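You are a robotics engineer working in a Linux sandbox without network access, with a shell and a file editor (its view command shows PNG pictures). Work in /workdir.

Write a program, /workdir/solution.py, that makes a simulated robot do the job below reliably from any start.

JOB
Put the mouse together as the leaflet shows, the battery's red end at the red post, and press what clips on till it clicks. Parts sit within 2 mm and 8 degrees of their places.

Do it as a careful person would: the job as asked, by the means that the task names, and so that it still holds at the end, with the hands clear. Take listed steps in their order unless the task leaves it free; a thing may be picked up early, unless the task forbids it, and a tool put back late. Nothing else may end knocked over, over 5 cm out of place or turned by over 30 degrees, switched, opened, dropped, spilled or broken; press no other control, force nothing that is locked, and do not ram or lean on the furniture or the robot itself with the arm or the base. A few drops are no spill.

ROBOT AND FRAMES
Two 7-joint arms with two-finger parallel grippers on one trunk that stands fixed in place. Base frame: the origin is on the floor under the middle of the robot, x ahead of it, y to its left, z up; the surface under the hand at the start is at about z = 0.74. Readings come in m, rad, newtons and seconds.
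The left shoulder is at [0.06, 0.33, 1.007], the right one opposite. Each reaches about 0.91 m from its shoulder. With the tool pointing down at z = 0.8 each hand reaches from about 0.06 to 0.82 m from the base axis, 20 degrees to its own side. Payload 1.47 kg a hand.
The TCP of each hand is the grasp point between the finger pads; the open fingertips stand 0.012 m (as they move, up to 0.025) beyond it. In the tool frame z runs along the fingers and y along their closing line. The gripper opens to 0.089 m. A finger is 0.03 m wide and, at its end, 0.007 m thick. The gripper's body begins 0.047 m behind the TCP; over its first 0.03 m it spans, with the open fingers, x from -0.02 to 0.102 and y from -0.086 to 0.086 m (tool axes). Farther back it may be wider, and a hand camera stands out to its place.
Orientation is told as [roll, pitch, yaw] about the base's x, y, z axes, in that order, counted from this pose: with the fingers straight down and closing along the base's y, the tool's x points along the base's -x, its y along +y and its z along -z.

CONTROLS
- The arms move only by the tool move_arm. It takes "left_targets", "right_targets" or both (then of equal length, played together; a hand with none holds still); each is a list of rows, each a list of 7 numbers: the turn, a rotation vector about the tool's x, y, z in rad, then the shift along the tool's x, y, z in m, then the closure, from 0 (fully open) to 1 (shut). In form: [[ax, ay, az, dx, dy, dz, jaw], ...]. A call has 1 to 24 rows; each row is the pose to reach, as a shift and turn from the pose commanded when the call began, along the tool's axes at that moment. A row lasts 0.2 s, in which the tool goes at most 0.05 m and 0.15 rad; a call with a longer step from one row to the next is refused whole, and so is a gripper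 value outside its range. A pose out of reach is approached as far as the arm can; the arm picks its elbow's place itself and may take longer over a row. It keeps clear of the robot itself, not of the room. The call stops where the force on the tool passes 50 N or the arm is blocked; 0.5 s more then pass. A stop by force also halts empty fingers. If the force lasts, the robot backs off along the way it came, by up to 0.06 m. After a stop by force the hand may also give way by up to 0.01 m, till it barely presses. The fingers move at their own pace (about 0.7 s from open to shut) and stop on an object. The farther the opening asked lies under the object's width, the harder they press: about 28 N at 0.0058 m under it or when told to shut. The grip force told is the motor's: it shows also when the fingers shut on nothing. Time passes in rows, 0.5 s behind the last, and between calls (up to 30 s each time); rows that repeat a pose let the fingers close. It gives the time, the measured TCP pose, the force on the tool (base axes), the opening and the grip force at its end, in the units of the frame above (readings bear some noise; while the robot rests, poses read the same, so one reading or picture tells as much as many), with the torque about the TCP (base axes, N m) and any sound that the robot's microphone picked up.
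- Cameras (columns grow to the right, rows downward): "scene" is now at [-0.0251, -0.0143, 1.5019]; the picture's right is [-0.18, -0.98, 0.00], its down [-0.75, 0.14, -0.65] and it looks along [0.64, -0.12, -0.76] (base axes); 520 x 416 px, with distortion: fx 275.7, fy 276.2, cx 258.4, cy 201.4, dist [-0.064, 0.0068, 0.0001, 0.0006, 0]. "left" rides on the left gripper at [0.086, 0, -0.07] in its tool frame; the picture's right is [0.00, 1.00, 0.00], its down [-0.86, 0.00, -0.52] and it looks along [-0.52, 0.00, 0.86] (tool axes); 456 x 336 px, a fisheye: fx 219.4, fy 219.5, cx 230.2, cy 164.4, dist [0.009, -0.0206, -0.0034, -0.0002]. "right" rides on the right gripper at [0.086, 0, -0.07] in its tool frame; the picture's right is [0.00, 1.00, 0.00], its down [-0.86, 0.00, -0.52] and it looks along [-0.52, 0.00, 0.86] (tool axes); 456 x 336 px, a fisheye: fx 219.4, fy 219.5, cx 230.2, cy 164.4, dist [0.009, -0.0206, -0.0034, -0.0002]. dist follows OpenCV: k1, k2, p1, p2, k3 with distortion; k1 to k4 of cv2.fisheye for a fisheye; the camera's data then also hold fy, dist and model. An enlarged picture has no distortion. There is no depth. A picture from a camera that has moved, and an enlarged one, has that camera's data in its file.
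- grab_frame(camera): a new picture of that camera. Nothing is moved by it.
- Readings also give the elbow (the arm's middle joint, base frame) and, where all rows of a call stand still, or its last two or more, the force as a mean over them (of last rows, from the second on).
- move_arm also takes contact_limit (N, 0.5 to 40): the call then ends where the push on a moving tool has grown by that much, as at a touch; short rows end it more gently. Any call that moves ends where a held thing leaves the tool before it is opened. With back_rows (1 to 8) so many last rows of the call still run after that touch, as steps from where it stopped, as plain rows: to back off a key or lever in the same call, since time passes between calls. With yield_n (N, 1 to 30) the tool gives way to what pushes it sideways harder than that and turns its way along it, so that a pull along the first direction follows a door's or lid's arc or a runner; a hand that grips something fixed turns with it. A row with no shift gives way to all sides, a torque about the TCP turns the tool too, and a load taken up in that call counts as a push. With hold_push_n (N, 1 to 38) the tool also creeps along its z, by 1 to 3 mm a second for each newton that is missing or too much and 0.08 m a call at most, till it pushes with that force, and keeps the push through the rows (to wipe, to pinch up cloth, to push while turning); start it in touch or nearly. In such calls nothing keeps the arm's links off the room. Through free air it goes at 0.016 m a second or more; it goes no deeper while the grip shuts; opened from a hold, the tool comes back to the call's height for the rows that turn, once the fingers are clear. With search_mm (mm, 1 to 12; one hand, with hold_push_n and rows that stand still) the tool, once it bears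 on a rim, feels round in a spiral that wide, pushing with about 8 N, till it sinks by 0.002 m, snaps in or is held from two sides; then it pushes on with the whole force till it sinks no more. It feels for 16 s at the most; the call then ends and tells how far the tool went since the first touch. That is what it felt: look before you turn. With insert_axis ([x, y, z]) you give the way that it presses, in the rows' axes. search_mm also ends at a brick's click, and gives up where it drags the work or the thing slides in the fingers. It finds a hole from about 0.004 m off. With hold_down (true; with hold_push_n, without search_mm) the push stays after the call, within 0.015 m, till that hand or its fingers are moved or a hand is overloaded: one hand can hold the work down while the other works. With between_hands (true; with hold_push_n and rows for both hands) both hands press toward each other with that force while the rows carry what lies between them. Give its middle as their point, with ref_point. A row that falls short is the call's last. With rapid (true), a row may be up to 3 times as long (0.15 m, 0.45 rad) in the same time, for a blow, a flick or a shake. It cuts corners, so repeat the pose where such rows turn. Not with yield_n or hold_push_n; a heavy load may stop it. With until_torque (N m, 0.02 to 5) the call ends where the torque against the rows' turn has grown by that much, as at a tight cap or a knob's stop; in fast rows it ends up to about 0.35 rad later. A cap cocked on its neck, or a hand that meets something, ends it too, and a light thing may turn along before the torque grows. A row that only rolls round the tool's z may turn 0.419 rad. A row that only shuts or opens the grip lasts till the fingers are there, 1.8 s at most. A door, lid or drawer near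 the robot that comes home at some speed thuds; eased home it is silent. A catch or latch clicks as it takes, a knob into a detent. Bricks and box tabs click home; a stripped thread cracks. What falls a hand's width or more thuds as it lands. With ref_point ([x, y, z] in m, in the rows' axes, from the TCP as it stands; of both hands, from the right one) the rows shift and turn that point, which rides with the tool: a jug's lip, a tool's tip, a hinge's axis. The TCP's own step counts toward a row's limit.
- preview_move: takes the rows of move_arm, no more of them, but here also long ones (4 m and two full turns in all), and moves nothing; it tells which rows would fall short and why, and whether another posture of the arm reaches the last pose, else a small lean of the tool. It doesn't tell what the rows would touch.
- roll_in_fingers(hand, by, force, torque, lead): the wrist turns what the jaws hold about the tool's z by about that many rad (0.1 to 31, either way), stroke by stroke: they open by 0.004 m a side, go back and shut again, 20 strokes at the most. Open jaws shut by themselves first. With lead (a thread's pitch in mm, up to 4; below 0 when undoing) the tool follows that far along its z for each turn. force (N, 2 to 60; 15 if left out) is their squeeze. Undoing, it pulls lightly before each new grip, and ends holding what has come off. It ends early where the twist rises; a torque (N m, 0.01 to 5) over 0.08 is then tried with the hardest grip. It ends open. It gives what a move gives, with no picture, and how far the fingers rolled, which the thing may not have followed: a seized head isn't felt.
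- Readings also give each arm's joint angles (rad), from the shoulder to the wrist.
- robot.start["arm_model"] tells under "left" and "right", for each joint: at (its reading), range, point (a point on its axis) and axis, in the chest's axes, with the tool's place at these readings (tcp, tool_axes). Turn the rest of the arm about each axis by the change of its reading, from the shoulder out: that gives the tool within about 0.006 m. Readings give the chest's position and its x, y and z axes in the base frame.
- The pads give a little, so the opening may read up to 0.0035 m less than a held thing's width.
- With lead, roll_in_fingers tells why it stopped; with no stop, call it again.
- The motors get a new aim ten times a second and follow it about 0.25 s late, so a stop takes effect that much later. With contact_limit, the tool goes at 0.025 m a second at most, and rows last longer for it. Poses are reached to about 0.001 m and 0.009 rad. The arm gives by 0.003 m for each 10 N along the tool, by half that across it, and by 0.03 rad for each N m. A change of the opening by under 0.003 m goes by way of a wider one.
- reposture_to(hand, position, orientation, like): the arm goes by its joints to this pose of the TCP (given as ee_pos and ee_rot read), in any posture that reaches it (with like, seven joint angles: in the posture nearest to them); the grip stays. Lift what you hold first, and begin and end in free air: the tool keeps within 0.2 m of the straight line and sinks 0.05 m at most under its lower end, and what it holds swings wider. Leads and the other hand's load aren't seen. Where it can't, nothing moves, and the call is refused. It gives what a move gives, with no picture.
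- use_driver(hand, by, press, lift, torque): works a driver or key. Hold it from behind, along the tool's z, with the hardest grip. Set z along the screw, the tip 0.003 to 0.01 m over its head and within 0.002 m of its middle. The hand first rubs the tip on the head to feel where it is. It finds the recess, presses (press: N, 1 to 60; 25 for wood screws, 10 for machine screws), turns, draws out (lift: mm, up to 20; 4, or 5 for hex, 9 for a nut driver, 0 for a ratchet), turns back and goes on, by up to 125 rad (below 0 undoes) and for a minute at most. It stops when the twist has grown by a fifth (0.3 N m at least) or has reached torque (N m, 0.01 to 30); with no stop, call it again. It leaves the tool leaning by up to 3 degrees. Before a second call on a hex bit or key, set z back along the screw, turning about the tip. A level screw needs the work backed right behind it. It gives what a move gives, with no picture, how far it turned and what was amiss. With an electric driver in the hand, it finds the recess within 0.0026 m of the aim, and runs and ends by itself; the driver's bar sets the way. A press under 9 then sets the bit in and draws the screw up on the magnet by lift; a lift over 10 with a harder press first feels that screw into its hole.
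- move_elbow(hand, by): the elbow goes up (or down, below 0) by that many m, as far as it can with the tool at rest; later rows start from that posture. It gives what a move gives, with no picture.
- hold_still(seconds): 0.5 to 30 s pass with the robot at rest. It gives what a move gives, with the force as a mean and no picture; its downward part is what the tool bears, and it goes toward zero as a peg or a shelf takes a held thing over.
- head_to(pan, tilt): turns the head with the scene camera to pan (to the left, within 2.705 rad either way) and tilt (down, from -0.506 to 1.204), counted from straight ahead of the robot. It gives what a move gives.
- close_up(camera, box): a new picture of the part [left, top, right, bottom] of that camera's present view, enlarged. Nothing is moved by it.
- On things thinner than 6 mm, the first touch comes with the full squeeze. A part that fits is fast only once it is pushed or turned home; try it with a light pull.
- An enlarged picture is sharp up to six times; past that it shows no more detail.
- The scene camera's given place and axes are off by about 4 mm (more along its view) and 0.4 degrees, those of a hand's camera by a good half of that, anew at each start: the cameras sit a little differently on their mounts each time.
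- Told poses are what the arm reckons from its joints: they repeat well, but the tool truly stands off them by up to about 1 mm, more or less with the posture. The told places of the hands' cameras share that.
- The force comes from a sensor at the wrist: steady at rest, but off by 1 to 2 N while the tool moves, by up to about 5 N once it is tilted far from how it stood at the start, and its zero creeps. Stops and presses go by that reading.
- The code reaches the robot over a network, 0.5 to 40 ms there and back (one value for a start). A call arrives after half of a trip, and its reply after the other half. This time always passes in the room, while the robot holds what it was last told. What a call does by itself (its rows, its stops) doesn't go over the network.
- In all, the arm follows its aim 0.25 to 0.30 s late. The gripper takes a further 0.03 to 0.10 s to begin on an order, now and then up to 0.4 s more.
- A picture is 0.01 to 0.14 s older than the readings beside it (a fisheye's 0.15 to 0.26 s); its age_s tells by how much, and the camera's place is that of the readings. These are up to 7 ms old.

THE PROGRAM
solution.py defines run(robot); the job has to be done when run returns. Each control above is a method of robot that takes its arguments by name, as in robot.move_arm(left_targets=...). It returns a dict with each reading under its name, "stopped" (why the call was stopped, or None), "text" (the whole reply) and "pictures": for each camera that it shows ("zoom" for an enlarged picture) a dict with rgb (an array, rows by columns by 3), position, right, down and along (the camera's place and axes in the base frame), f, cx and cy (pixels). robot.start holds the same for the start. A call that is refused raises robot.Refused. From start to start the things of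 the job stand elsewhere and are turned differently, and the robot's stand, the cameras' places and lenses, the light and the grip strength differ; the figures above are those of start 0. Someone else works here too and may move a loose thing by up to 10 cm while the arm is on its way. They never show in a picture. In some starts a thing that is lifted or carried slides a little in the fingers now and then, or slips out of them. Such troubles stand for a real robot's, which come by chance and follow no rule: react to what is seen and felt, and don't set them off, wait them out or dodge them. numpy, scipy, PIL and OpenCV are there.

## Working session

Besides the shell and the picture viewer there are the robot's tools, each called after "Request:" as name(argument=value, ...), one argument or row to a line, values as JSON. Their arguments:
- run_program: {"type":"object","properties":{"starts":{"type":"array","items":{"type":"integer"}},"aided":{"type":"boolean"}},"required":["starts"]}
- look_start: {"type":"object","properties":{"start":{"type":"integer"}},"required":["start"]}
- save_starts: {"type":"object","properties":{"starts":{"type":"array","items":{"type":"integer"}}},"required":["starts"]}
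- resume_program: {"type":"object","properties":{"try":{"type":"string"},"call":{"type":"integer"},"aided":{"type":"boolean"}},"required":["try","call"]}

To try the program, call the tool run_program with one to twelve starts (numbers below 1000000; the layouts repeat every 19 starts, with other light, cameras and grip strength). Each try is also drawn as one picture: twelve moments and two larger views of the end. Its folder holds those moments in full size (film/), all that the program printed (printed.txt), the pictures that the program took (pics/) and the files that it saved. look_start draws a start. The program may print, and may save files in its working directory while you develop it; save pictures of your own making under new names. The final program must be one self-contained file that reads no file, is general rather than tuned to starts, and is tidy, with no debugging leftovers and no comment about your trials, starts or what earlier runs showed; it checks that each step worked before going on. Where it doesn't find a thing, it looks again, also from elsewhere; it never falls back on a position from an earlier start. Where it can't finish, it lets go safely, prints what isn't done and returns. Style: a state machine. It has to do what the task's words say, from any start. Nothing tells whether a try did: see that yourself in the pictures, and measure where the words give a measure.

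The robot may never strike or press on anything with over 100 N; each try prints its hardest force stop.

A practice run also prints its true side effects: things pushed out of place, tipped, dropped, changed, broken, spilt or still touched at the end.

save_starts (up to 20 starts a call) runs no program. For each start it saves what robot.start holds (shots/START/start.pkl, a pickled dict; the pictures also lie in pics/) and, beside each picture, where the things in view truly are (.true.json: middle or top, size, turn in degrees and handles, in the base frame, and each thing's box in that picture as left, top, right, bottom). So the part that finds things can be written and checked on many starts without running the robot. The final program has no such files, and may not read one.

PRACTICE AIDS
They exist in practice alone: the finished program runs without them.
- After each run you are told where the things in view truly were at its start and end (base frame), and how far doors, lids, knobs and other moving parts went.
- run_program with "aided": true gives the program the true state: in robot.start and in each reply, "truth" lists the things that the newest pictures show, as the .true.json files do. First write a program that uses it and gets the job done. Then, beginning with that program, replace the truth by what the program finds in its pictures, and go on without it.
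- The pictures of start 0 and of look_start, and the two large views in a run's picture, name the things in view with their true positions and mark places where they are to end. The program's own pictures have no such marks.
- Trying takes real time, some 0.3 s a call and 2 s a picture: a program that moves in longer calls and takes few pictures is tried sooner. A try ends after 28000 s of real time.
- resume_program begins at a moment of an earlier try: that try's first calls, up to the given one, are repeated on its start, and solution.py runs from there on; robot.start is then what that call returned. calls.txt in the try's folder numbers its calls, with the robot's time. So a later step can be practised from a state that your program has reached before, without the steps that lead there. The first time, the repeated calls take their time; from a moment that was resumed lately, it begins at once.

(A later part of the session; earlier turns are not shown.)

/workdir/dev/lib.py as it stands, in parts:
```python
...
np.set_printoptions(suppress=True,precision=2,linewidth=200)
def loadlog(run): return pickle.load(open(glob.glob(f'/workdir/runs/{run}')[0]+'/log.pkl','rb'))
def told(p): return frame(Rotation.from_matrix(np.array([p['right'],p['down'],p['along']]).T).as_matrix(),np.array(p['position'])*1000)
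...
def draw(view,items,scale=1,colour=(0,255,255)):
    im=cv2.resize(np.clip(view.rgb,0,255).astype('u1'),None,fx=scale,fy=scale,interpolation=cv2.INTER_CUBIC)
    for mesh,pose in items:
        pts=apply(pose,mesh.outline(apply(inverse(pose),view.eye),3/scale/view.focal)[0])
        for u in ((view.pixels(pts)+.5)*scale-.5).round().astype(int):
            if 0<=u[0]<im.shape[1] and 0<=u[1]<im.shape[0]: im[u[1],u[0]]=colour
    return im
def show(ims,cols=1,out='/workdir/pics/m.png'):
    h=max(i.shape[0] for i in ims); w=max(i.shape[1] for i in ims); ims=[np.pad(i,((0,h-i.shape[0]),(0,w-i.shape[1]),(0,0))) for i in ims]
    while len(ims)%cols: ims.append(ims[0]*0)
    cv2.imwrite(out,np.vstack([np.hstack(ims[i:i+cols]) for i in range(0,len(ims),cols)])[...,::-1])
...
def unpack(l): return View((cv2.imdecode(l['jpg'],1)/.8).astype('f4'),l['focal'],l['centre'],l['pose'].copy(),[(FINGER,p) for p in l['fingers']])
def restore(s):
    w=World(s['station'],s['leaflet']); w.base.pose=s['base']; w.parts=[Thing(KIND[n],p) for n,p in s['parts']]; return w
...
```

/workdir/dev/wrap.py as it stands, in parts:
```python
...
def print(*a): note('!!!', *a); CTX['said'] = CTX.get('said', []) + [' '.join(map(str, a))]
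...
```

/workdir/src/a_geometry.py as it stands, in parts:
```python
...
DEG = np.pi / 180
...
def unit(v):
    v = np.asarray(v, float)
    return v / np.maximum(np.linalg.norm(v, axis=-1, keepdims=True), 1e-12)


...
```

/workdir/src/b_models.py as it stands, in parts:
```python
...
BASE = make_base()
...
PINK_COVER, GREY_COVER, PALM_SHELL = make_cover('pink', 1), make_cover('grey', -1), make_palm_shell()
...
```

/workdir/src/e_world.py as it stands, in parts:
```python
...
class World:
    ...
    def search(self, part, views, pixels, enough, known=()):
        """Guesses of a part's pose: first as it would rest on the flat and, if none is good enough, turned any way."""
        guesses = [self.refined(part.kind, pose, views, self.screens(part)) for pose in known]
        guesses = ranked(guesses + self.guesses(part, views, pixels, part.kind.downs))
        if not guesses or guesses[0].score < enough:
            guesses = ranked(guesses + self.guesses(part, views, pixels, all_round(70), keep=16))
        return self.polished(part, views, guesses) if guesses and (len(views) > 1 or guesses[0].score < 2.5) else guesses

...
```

```bash
cd /workdir && for s in 1 3; do sed -n '/=== step 12/,$p' runs/026_start$s/notes.txt | cut -c8-150 | grep -v "located"; done
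```

```text
=== step 12 palm shell call 478
  plan r>SEAT c4.7 w58.0 lean 0/0 gaps [3.0, 2.0] lift 0
    sight 12 take palm shell score 2.2 shift [-0.17  0.07  0.14] turn [-0.01  0.02  0.  ] open 64.0
      free  488 miss [-0.34  0.02 -0.71] F [0.2 0.3 0.4] 4.0 floor 2.5
    sight 12 carry palm shell score 2.7 shift [ 0.23  0.04 -0.49] turn [-0.11  1.01  0.2 ] open 57.6
    sight 12 carry base score -0.1 shift [ 0.4  -0.25 -0.06] turn [ 0.   -0.   -0.12] open 57.6
      touch 499 miss [ 0.25  0.51 12.28] F [0.5 0.3 1.2] 4.0 floor 17.5 finger 1.7 grey cover [  8.7 -27.4  18. ] box1
      touch 500 miss [ 0.63 -0.06 12.38] F [0.3 0.5 1.3] 5.0 floor 17.8 finger 1.7 grey cover [  8.7 -27.4  18. ] box1
      touch 501 miss [ 0.72 -0.52 12.28] F [0.4 0.5 1.7] 6.0 floor 17.6 finger 1.7 grey cover [  8.7 -27.4  18. ] box1
      touch 502 miss [ 0.79 -0.99 12.28] F [0.8 0.6 0.9] 7.0 floor 17.6 finger 1.6 grey cover [  8.7 -27.4  18. ] box1
      touch 503 miss [ 0.89 -1.38 12.28] F [0.6 0.3 1.3] 7.0 floor 17.6 finger 1.6 grey cover [  8.7 -27.4  18. ] box1
      touch 504 miss [ 1.04 -1.86 12.28] F [0.6 0.4 1.4] 7.0 floor 17.6 finger 1.6 grey cover [  8.7 -27.4  18. ] box1
      touch 505 miss [ 1.09 -2.43 11.98] F [0.4 0.1 0.4] 7.0 floor 17.2 finger 1.7 grey cover [  8.7 -27.4  18. ] box1
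    sight 12 carry palm shell score 2.9 shift [0.25 0.   0.24] turn [-0.04 -1.    0.05] open 57.6
    sight 12 carry base score 0.6 shift [ 0.09 -0.08 -0.06] turn [ 0.    0.   -0.13] open 57.6
   call 511 heard 'snap'
      touch 511 miss [ 0.39 -0.35  2.49] F [0.  0.9 1.3] 4.0 floor 8.0 finger 1.3 grey cover [  8.7 -28.7   8.1] box1
      touch 512 miss [ 0.59 -0.71  2.49] F [-0.1  0.8  1. ] 5.0 floor 8.0 finger 1.3 grey cover [  8.7 -28.7   9. ] box1
  inspected {2: 2.7} [0.37 0.18 1.33] [-0.67 -1.6   0.23]
=== step 13  call 520
!!! The mouse is put together.
end, cpu 154
=== step 12 palm shell call 582
  plan r>mat[-0. -0. -1.] c9.8 w58.0 lean 10/10 gaps [3.0, 3.0] lift 0
    sight 12 take palm shell score 2.7 shift [0.06 0.1  0.19] turn [-0.13  0.01 -0.04] open 64.1
      free  593 miss [-0.02 -0.24  0.35] F [-0.2 -0.3  0. ] 4.0 floor 3.8
    sight 12 carry palm shell score 2.5 shift [ 0.02  0.01 -0.02] turn [-0.02 -0.03 -0.08] open 57.7
      free  600 miss [-0.52  0.29  0.76] F [ 0.1 -0.9  2.2] 4.0 floor 2.3
  plan l>SEAT c4.8 w58.0 lean 0/0 gaps [3.0, 2.0] lift 0
    sight 12 take palm shell score 4.3 shift [-0.19 -0.06  0.04] turn [-0.02  0.   -0.01] open 63.5
      free  614 miss [-0.09  0.05 -0.07] F [ 0.3 -0.1  0.1] 4.0 floor 2.9
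    sight 12 carry palm shell score 3.3 shift [-0.04 -0.01  0.09] turn [ 0.01  0.12 -0.13] open 57.7
    sight 12 carry base score 2.6 shift [ 0.16 -0.17 -0.09] turn [-0.01 -0.    0.12] open 57.7
      touch 622 miss [ 0.6   0.65 12.36] F [0.3 0.1 0.4] 4.0 floor 17.7 finger 1.8 grey cover [  8.8 -27.9  17.6] box0
      touch 623 miss [ 0.23  0.13 12.46] F [0.7 0.2 0.3] 5.0 floor 17.9 finger 1.8 grey cover [  8.8 -27.9  17.6] box0
      touch 624 miss [ 0.02 -0.27 12.46] F [ 0.3 -0.1  0.4] 6.0 floor 17.9 finger 1.7 grey cover [  8.8 -27.9  17.6] box0
      touch 625 miss [-0.37 -0.67 12.46] F [0.5 0.1 0.5] 7.0 floor 17.9 finger 1.8 grey cover [  8.8 -27.9  17.6] box0
      touch 626 miss [-1.17 -1.48 12.56] F [0.5 0.1 1.1] 7.0 floor 18.0 finger 2.5 pink cover [ 9.1 27.6 17.5] box1
      touch 627 miss [-1.37 -1.68 12.56] F [0.3 0.3 0.8] 7.0 floor 18.0 finger 2.4 pink cover [ 9.1 27.6 17.5] box1
      touch 628 miss [-1.52 -2.21 12.56] F [0.2 0.5 1. ] 7.0 floor 18.0 finger 2.3 pink cover [ 9.1 27.6 17.5] box1
    sight 12 carry palm shell score 3.6 shift [-0.07 -0.01  0.14] turn [-0.06  0.56  0.  ] open 57.7
    sight 12 carry base score 1.5 shift [-0.08 -0.46  0.15] turn [0.01 0.01 0.27] open 57.7
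      touch 634 miss [ 0.65  0.47 12.43] F [-0.   0.   0.5] 4.0 floor 17.7 finger 1.8 grey cover [  8.9 -28.3  17.8] box0
      touch 635 miss [ 0.31 -0.47 12.53] F [0.8 0.  1. ] 5.0 floor 17.7 finger 2.2 pink cover [ 8.9 27.1 17.6] box1
      touch 636 miss [-0.21 -0.65 12.53] F [ 0.5 -0.1  0.6] 6.0 floor 17.9 finger 2.3 grey cover [  8.9 -28.3  17.8] box0
      touch 637 miss [-0.41 -1.15 12.53] F [0.2 0.1 1.2] 7.0 floor 17.9 finger 2.2 pink cover [ 8.9 27.1 17.6] box1
      touch 638 miss [-0.57 -1.58 12.53] F [0.2 0.2 0.7] 7.0 floor 17.9 finger 2.2 pink cover [ 8.9 27.1 17.6] box1
      touch 639 miss [-0.52 -1.82 12.53] F [0.5 0.3 0.4] 7.0 floor 17.9 finger 1.8 grey cover [  8.9 -28.3  17.8] box0
      touch 640 miss [-0.99 -2.33 12.53] F [0.4 0.1 0.6] 7.0 floor 17.9 finger 2.0 grey cover [  8.9 -28.3  17.8] box0
    sight 12 carry palm shell score 3.6 shift [-0.1  -0.04  0.26] turn [-0.07  1.04  0.06] open 57.7
    sight 12 carry base score 2.0 shift [-0.25  0.48 -0.01] turn [0.01 0.   0.24] open 57.7
      touch 646 miss [0.16 0.26 3.  ] F [ 0.  -0.3  0.8] 4.0 floor 8.1 finger 2.1 pink cover [ 8.5 28.4 13.5] box1
   call 647 heard 'snap'
      touch 647 miss [0.66 0.46 3.  ] F [-0.2 -1.1  1. ] 5.0 floor 8.2 finger 1.5 pink cover [ 8.5 28.5 12.3] box1
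  inspected {2: 3.0} [0.54 0.93 1.17] [-1.68 -1.56 -0.34]
      touch 658 miss [0.26 0.41 3.31] F [-0.1 -0.7  0.6] 4.0 floor 38.8
      free  659 miss [0.06 0.31 4.31] F [ 0.  -0.1  5.1] 8.0 floor 38.5
      free  660 miss [0.06 0.51 6.01] F [-0.9 -1.6  7.7] 14.0 floor 38.4
      free  661 miss [0.16 0.71 8.31] F [-1.6 -3.  10.6] 22.0 floor 38.3
  inspected {2: 3.2} [0.41 0.39 1.12] [ 0.75 -1.79 -0.32]
=== step 13  call 668
!!! The mouse is put together.
end, cpu 215
```

```bash
cd /workdir && ls runs/026_start1/film | tail -3; python - <<'EOF'
exec(open('/workdir/dev/lib.py').read())
ims=[]
for s in (1,3):
    L=loadlog(f'026_start{s}')
    for l in [l for l in L if l['tag']=='12 check'][:2]:
        v=unpack(l); w=restore(l['world']); ims.append(draw(v,[(BASE.mesh,w.base.pose)][:0],0.75))
show(ims,4)
EOF
```

```text
09_867s.png
10_1019s.png
11_1138s.png
```

View /workdir/pics/m.png

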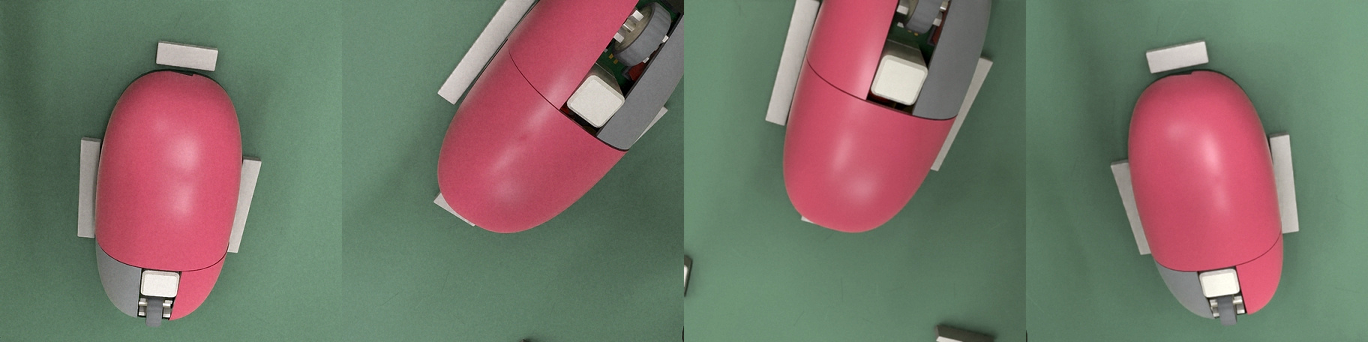

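```bash
cd /workdir && cat > dev/takes.py <<'EOF'
import sys,glob,re
for d in sorted(glob.glob(f'/workdir/runs/{sys.argv[1]}*')):
    L=open(d+'/notes.txt').read().split('\n'); step=0
    for i,l in enumerate(L):
        if '=== step' in l: step=int(l.split()[l.split().index('step')+1])
        if '  plan' in l and step in (10,11):
            m=re.search(r'plan (\w)>(\w+).* c(\S+) w(\S+) lean (\S+)',l); out='ok'; fl=[]
            for x in L[i+1:i+14]:
                if '!!!' in x: out=x.split('!!! ')[1]; out=re.sub(r'the fingers shut to| mm on.*|\w+ arm: stopped in |\(.*','',out)[:22]; break
                if 'carry' in x: out='ok'+re.search(r'open (\S+)',x).group(1); break
                f=re.search(r'(touch|free).* floor (\S+)',x)
                if f: fl.append(f.group(1)[0]+f.group(2))
            if float(m.group(4))>30: print(d.split('start')[1],m.group(1)+m.group(2)[0],'w'+m.group(4)[:2],m.group(5).split('/')[0],fl[-1] if fl else '',out.replace('take: ',''),end=' | ')
print()
EOF
python dev/takes.py 026
```

```text
1 lr w50 1 t-0.1 ok50.1 | 1 rS w52 15 f1.0 ok52.0 | 1 rr w50 1 t0.1 ok50.1 | 1 rS w52 35 f1.6 ok52.4 | 10 rr w50 9 t0.4 ok50.0 | 10 rS w52 34 f1.1  46.7 | 10 rr w50 9 t0.9 ok50.0 | 10 rS w52 35 t1.2  46.4 | 10 rr w50 1 t0.4 ok50.0 | 10 rS w52 35 f2.0 ok51.7 | 10 rm w57 60 f1.6 ok58.0 | 10 rr w50 1 f0.5 ok50.0 | 10 rS w52 24 f1.8 carry: row 13  | 10 rr w50 1 t0.3 ok50.0 | 10 rS w52 24 f1.6 ok52.4 | 11 lr w50 61 f1.3 ok49.9 | 11 rS w52 25 f2.1  46.4 | 11 lr w50 1 f0.3 row 2  | 11 rm w52 46 f4.0 ok51.5 | 11 rm w52 47 f5.7 ok51.5 | 11 lm w38 3 f2.8 ok37.8 | 11 rm w52 57 f2.7 ok51.5 | 11 lm w38 3 f3.1 ok37.8 | 11 rm w52 57 f3.2 ok51.5 | 16 rr w50 1 f0.1 ok50.2 | 16 rS w52 35 f1.3  46.0 | 16 rS w52 15 f2.3 ok52.4 | 16 rm w57 40 f1.2  51.3 | 16 rm w50 29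 f1.7 ok50.2 | 16 lS w52 62 f0.1 ok52.1 | 16 lS w52 62 f-0.2 ok51.7 | 16 lS w52 62 f-0.3 ok52.1 | 16 lS w52 62 t0.3 ok52.1 | 18 lr w50 1 f0.6 ok49.9 | 18 lS w52 35 f2.0  46.7 | 18 lm w57 10 t0.5 ok58.0 | 18 lr w50 1 f0.2 ok49.9 | 18 lS w52 34 t1.1 ok52.9 | 18 rr w50 1 t-0.1 ok49.9 | 18 rS w52 34 f1.9 ok53.1 | 3 lr w50 1 f-0.0 ok49.9 | 3 lS w52 35 f1.4 ok52.5 | 3 rm w50 38 f2.3 ok49.9 | 3 lS w52 62 t-0.5 ok51.9 | 5 rr w50 1 f0.1 row 2  | 5 rr w50 9 f0.2 ok50.0 | 5 rS w52 25 f1.6 ok51.7 | 5 rr w50 1 f-0.1 row 2  | 5 rr w50 9 f-0.0 row 2  | 5 rm w52 35 f2.9 carry: row 18  | 5 rS w52 21 f1.9 ok53.2 | 7 rr w50 9 t0.3 ok49.9 | 7 rS w52 35 f1.9  46.1 | 7 lm w52 5 f0.8 carry: row 2  | 7 rr w50 1 t-0.1 ok49.9 | 7 rS w52 35 f1.8  46.1 | 7 rS w52 35 f1.0  46.4 | 7 lS w52 35 f1.9  46.4 | 7 rm w52 46 t0.5 ok51.5 | 7 lS w52 35 f0.9  47.2 | 7 lr w50 61 f1.8 ok49.6 | 7 lS w52 35 f1.7  46.4 | 7 lS w52 35 f1.9  46.4 | 7 lS w52 35 f1.7  46.4 | 7 lm w52 59 f1.3 ok52.5 | 7 rS w52 35 t0.7 ok52.0 | 7 rr w50 1 t-0.3 row 2  | 7 rm w50 7 t0.2 ok49.9 | 7 lS w52 62 t-0.0 ok52.0 | 8 rm w52 31 f0.9 ok51.5 | 8 rm w52 57 f2.8 ok51.5 | 8 rm w52 47 f5.7 ok51.5 | 8 lm w52 57 f2.3 ok51.5 | 8 lm w38 3 f3.3 ok37.4 | 8 lm w52 58 f2.4 ok51.5 | 8 lm w38 3 f3.1 ok37.4 | 8 lm w52 57 f2.4 ok51.5 | 8 rm w52 36 f5.0 ok51.5 | 8 rm w52 58 f3.1 ok51.5 | 8 rm w52 57 f2.0 ok51.5 | 8 rm w52 47 f5.1 ok51.5 | 
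```

```bash
cd /workdir && cat > dev/downs.py <<'EOF'
exec(open('/workdir/dev/lib.py').read())
import re
run,step=sys.argv[1],sys.argv[2]; n=int(sys.argv[3]); txt=open(glob.glob(f'/workdir/runs/{run}')[0]+'/notes.txt').read().split(f'=== step {step} ')[1].split('=== step')[0].split('\n'); name=txt[0].split(' call')[0]
for l in txt:
    m=re.search('  located '+name+r' .*?\} \[(.*?)\] e\[(.*?)\] gap (\S+)',l)
    if m and n>0: print('at',np.round(np.array(m.group(1).split(),float)),'down',-Rotation.from_euler('xyz',np.array(m.group(2).split(),float)*DEG).as_matrix()[2],m.group(3),end=' '); n-=1
    elif '  plan' in l and n>0: print(l[13:62].replace('  ',''))
print()
EOF
python dev/downs.py 026_start8 10 8; python - <<'EOF'
exec(open('/workdir/dev/lib.py').read())
K=PINK_COVER; V=0; C=0
for p,t,_ in K.surfaces:
    v=np.linalg.det(p[t])/6; V+=v.sum(); C=C+(v[:,None]*p[t].sum(1)/4).sum(0)
com=C/V; print('com',com,V); H=K.mesh.hull-com
def rest(d):
    d=unit(d)
    for i in range(1500):
        h=H@d; w=np.exp((h-h.max())/.15); p=(w@H)/w.sum(); g=p-(p@d)*d; d=unit(d-0.0006*g)
    return d
back=rest([.23,.77,.6]); print('back',back,'side',rest([-.07,-.98,-.15]),'tube',rest([-.14,-.43,-.89]))
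for x in (-.6,-.3,0,.3,.6):
    print(x,' '.join('%d:%s'%(a,(lambda r:'B' if r@back>.9 else 'S' if r[1]<-.9 else 'T' if r[2]<-.8 else '?')(rest([x,np.cos(a*DEG),np.sin(a*DEG)]))) for a in (*range(115,160,5),*range(-40,-80,-5))))
EOF
```

```text
at [-103.  137.  -27.] down [-0.35 -0.92 -0.19] 0.00  r>mat[ 0.-0.70.7] c30.5 w52.5 lean 31/29 gap
at [  58. -101.   35.] down [0.22 0.81 0.54] 0.00  r>mat[-0.-0.70.7] c31.1 w52.5 lean 57/45 gap
at [  43. -138.   36.] down [0.26 0.68 0.69] 0.00  r>mat[-0.-0.70.7] c31.3 w52.5 lean 47/45 gap
at [  43. -144.   35.] down [0.22 0.81 0.54] 0.00  l>mat[-0.-0.70.7] c31.9 w7.2 lean 38/65 gaps
at [-253. -135.   35.] down [0.22 0.81 0.55] 0.00  r>mat[-0.-0.70.7] c31.8 w7.2 lean 38/65 gaps
at [  42. -148.   35.] down [0.22 0.81 0.54] 0.00  l>mat[-0.-0.70.7] c31.3 w52.5 lean 57/45 gap
at [-249. -129.   35.] down [0.22 0.81 0.54] 0.00  l>mat[0.2 0.8 0.6] c33.8 w38.0 lean 3/5 gaps [3.
at [  50. -153.   35.] down [0.23 0.81 0.54] 0.00 
com [26.84 18.85 14.88] 3739.518117207306
back [0.22 0.79 0.58] side [-0.09 -0.98 -0.18] tube [-0.14 -0.44 -0.89]
-0.6 115:B 120:B 125:B 130:S 135:S 140:S 145:S 150:S 155:S -40:B -45:B -50:B -55:B -60:T -65:T -70:T -75:T
-0.3 115:B 120:B 125:B 130:B 135:S 140:S 145:S 150:S 155:S -40:B -45:B -50:B -55:B -60:T -65:T -70:T -75:T
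0 115:B 120:B 125:B 130:B 135:S 140:S 145:S 150:S 155:S -40:B -45:B -50:B -55:B -60:T -65:T -70:T -75:T
0.3 115:B 120:B 125:B 130:B 135:B 140:S 145:S 150:S 155:S -40:B -45:B -50:B -55:B -60:B -65:T -70:T -75:T
0.6 115:B 120:B 125:B 130:B 135:B 140:B 145:S 150:S 155:S -40:B -45:B -50:B -55:B -60:B -65:B -70:T -75:T
```

```bash
cd /workdir && wc -l src/*.py dev/*.py dev/*.sh && ls runs | tail -20
```

```text
   252 src/a_geometry.py
   225 src/b_models.py
   232 src/c_arm.py
   296 src/d_vision.py
   253 src/e_world.py
   297 src/f_looking.py
   296 src/g_planner.py
   173 src/h_hands.py
   203 src/i_job.py
     9 dev/an7.py
    21 dev/an_furn.py
    12 dev/canvas.py
     8 dev/downs.py
    12 dev/e1.py
    21 dev/e10.py
    29 dev/e11.py
    13 dev/e12.py
    15 dev/e13.py
    24 dev/e14.py
    20 dev/e2.py
    19 dev/e3.py
    17 dev/e4.py
    14 dev/e5.py
    22 dev/e6.py
    17 dev/e7.py
    35 dev/e8.py
    27 dev/e9.py
    26 dev/fit_base.py
    31 dev/fit_cover.py
    32 dev/fit_misc.py
    42 dev/fit_parts.py
    58 dev/fit_shell.py
    17 dev/fit_station.py
    32 dev/fit_station2.py
   219 dev/geom_old.py
    30 dev/lib.py
    14 dev/lm.py
    13 dev/mont.py
    11 dev/ov.py
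    14 dev/rect.py
     4 dev/sub.py
    15 dev/t0.py
     8 dev/t1.py
     7 dev/t10.py
    17 dev/t11.py
    12 dev/t12.py
    25 dev/t2.py
    11 dev/t3.py
    15 dev/t4.py
    40 dev/t5.py
    16 dev/t6.py
    31 dev/t7.py
    19 dev/t8.py
     8 dev/t9.py
    14 dev/takes.py
    97 dev/vis0.py
   135 dev/wrap.py
   118 dev/xlib.py
     3 dev/build.sh
     3 dev/fails.sh
     3 dev/go.sh
     2 dev/mk.sh
  3704 total
025_start11
025_start12
025_start13
025_start14
025_start15
025_start16
025_start17
025_start18
026_start1
026_start10
026_start11
026_start13
026_start14
026_start16
026_start18
026_start3
026_start5
026_start7
026_start8
026_start9
```

```bash
cd /workdir && cat src/h_hands.py
```

```text
# ---------------------------------------------------------------- taking and placing

SQUEEZE = 6.5  # how far under a part's width the fingers are told to shut
GIVE = 0.3  # of the arm, in millimetres to the newton

Load = collections.namedtuple('Load', 'arm part held width source')


class Hands:
    """Takes parts, carries them, lets them go and presses on them."""

    def __init__(self, rig, pilot, eyes):
        self.rig, self.pilot, self.eyes, self.load = rig, pilot, eyes, None

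    @property
    def holding(self):
        return self.load is not None and abs(self.load.arm.opening - self.load.width) < 2.5

    def sight(self, arm, thing, pose, play, axes=np.eye(3), point=None, half=None):
        """Corrects a pose that is nearly known by one picture from where the hand is."""
        kind, screens = thing.kind, self.pilot.world.screens(thing)
        point = apply(pose, kind.mesh.centre) if point is None else point
        view = self.eyes.hand_view(arm, point, half or kind.mesh.radius + 10)
        near, far = (judge(kind, fit(kind.mesh, pose, [view], play, reaches, screens, kind.paints, axes), [view], screens)
                     for reaches in ((6, 4, 3, 3), (20, 14, 10, 6, 4, 3, 3)))
        return far if far.score > near.score + 0.3 else near

    def take(self, part, transfer):
        arm, kind, world = transfer.arm, part.kind, self.pilot.world
        goal = transfer.source @ transfer.held
        standoff = max(tip_of(transfer.width) - apply(inverse(transfer.held), kind.mesh.hull)[:, 2].min(), 5) + 3
        arm.jaw = transfer.width + 2 * transfer.gaps[0]
        self.pilot.travel(arm, arm.within_reach(moved(goal @ shift(z=-standoff - HOVER / 2), HOVER / 2 * EZ), 4), rest=5)
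        seen = self.sight(arm, part, transfer.source, (1, 1, 0.2, 0.003, 0.003, 0.03))
        if seen.score < 0:
            raise Failure(f'the {kind.name} is not where it was seen')
        part.pose, goal = seen.pose, seen.pose @ transfer.held
        arm.go(goal @ shift(z=-standoff - 2), stride=8, rest=2)
        for _ in range(3):
            if not arm.run([goal], stride=2.5, rest=1, contact_limit=4.) or (inverse(arm.pose) @ goal)[2, 3] < 1.5:
                break
            arm.go(arm.aim @ shift(z=-3), rest=2)
        else:
            raise Failure(f'the fingers met something on their way to the {kind.name}')
        corners = apply(goal, finger_corners(transfer.width))
        if (corners[:, 2] - world.floor(corners)).min() < 0.6:
            arm.run([moved(goal, -1.2 * EZ)], stride=0.6, contact_limit=2.)
        else:
            arm.settle(goal, within=0.45)
        arm.jaw = max(transfer.width - SQUEEZE, 0)
        stopped = arm.run([arm.aim], rest=2)
        if stopped or not transfer.width - 3.5 < arm.opening < transfer.width + 1.5:
            raise Failure(f'the fingers shut to {arm.opening:.1f} mm on the {kind.name}, not to {transfer.width:.1f} mm')
        slip = (inverse(goal) @ arm.pose)[:3, 3]
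        self.load, part.pose = Load(arm, part, transfer.held @ shift(slip[0], 0, slip[2]), arm.opening, part.pose), None
        arm.go(moved(arm.aim, 8 * EZ), stride=4)
        arm.go(arm.within_reach(moved(arm.aim, HOVER * EZ), 4), stride=15)

    def hover(self, target, entry):
        arm, part, held = self.load[:3]
        hull = apply(inverse(held), part.kind.mesh.hull)
        self.pilot.travel(arm, arm.within_reach(moved(target @ held, (entry + HOVER) * EZ), 4), [(hull.min(0), hull.max(0))], 5)
        if not self.holding:
            raise Failure(f'the {part.kind.name} has slipped out of the fingers')

    def carry(self, target, site):
        """Brings the load over its target and looks at both; the target as it then appears."""
        (arm, part, held), world = self.load[:3], self.pilot.world
        self.hover(target, site.entry)
        seen = self.sight(arm, part, arm.pose @ inverse(held), (0.4, 0.2, 0.6, 0.01, 0.05, 0.01), arm.pose[:3, :3])
        if seen.score < 0:
            raise Failure(f'the {part.kind.name} does not sit in the fingers as it should')
        self.load = self.load._replace(held=inverse(seen.pose) @ arm.pose)
        if site.support is None:
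            return target
        part.pose = seen.pose
        support = self.sight(arm, site.support, site.support.pose, (0.7, 0.7, 0.2, 1e-3, 1e-3, 0.004),
                             point=apply(target, part.kind.mesh.centre), half=40)
        part.pose, change = None, support.pose @ inverse(site.support.pose)
        if site.support is not world.board:
            world.shift_mouse(change)
        return change @ target

    def lower(self, target, lift, entry):
        """Lowers the load on to a target that is so far above its rest, feeling for the way in; how high it stays."""
        arm, _, held = self.load[:3]
        goal, aside = target @ held, np.zeros(3)
        arm.go(moved(goal, (max(entry - lift, 0) + 3) * EZ), stride=8, rest=2)
        free = arm.force
        for k in range(7):
            arm.run([moved(goal, aside - 0.8 * (lift < 0.5) * EZ)], stride=1, rest=2, contact_limit=4. + min(k, 3))
            left, push = arm.pose[2, 3] - goal[2, 3], arm.force - free
            if left < 0.9 or not self.holding or k and left + lift < entry - 1.5:
                break
            if np.linalg.norm(push[:2]) > 0.3 * max(push[2], 2):
                aside += 0.5 * unit(push * [1, 1, 0])
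            elif left + lift > entry - 1.5:
                aside = rot(EZ * 2.4 * k) @ EX * (0.6 + 0.15 * k)
                arm.go(moved(goal, aside + (left + 1.5) * EZ), rest=1)
        return left

    def push(self, arm, bottom, forces):
        """Pushes down toward a height, each time harder, until something clicks."""
        clicks, start = self.rig.clicks, arm.aim
        for force in forces:
            if self.rig.clicks == clicks:
                arm.run([moved(start, (bottom - start[2, 3] - GIVE * force) * EZ)], stride=1, contact_limit=float(force))

    def release(self, gap):
        """Opens the fingers a little and draws them back."""
        arm, part, held, width, _ = self.load
        part.pose, self.load = arm.pose @ inverse(held), None
        arm.set_jaw(width + 0.5 + 2 * gap, rest=3)
        self.withdraw(arm)

    @staticmethod
    def withdraw(arm):
        start = arm.aim
        arm.go(start @ shift(z=-10), stride=4)
        arm.go(arm.within_reach(moved(start @ shift(z=-HOVER), HOVER / 2 * EZ), 4), stride=12)

    def put_back(self):
        """Returns the load to where it was taken from."""
        arm, source = self.load.arm, self.load.source
        arm.go(arm.within_reach(moved(arm.aim, 15 * EZ), 4), stride=4)
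        self.hover(source, 0)
        arm.go(moved(source @ self.load.held, 10 * EZ), stride=8)
        arm.run([source @ self.load.held], stride=1, rest=1, contact_limit=3.)
        self.release(1.5)

    def shove(self, part, shove):
        """Pushes a part along the floor with shut fingers."""
        arm, way = shove.arm, unit(shove.sweep)
        arm.jaw = 0
        self.pilot.travel(arm, moved(shove.start, HOVER * EZ), rest=2)
        arm.go(moved(shove.start, 12 * EZ), stride=8, rest=2)
        arm.run([moved(shove.start, -0.7 * EZ)], stride=2, rest=1, contact_limit=3.)
        arm.run([moved(arm.aim, shove.sweep + 2 * way)], stride=2, rest=2, contact_limit=8.)
        part.pose = shove.outcome
        arm.go(moved(arm.aim, 3 * EZ - way), arm.within_reach(moved(arm.aim, HOVER * EZ - way), 4), stride=8)

    def clear(self, arm):
        """Gets a hand free after a step has failed."""
        self.rig.call('hold_still', seconds=1.)
        if self.holding:
            self.put_back()
            return
        if self.load:
            part, fallen = self.load.part, arm.pose @ inverse(self.load.held)
            part.pose, self.load = moved(fallen, -self.pilot.world.gap_under(part.kind, fallen) * EZ), None
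        arm.aim = arm.pose
        if arm.opening > arm.jaw + 1:
            arm.set_jaw(arm.opening + 4, rest=3)
        if arm.pose[2, 3] < self.pilot.world.station[2, 3] + CRUISE:
            self.withdraw(arm)

    def press(self, part, seat, spot, forces):
        """Presses a part into its seat with shut fingers, whose tips are to be over the spot's frame."""
        def top(pose):
            points = apply(inverse(spot) @ pose, part.kind.cloud)
            return points[(np.abs(points[:, :2]) < [13, 7.1]).all(1), 2].max(initial=0)

        poses = [spot @ frame(tool_axes(heading), (0, 0, top(seat) + tip_of(0))) for heading in (0, np.pi)]
        costs = np.array([Planner.reach_costs(arm, poses) + 0.5 * (arm is not self.pilot.out) for arm in self.rig.arms])
        a, k = np.unravel_index(costs.argmin(), costs.shape)
        arm, goal, high = self.rig.arms[a], poses[k], max(top(part.pose) - top(seat), 0)
        arm.jaw = 0
        self.pilot.travel(arm, moved(goal, HOVER * EZ), rest=2)
        arm.go(moved(goal, (high + 3) * EZ), stride=10, rest=2)
        self.push(arm, goal[2, 3] - 1, forces)
        self.withdraw(arm)
```

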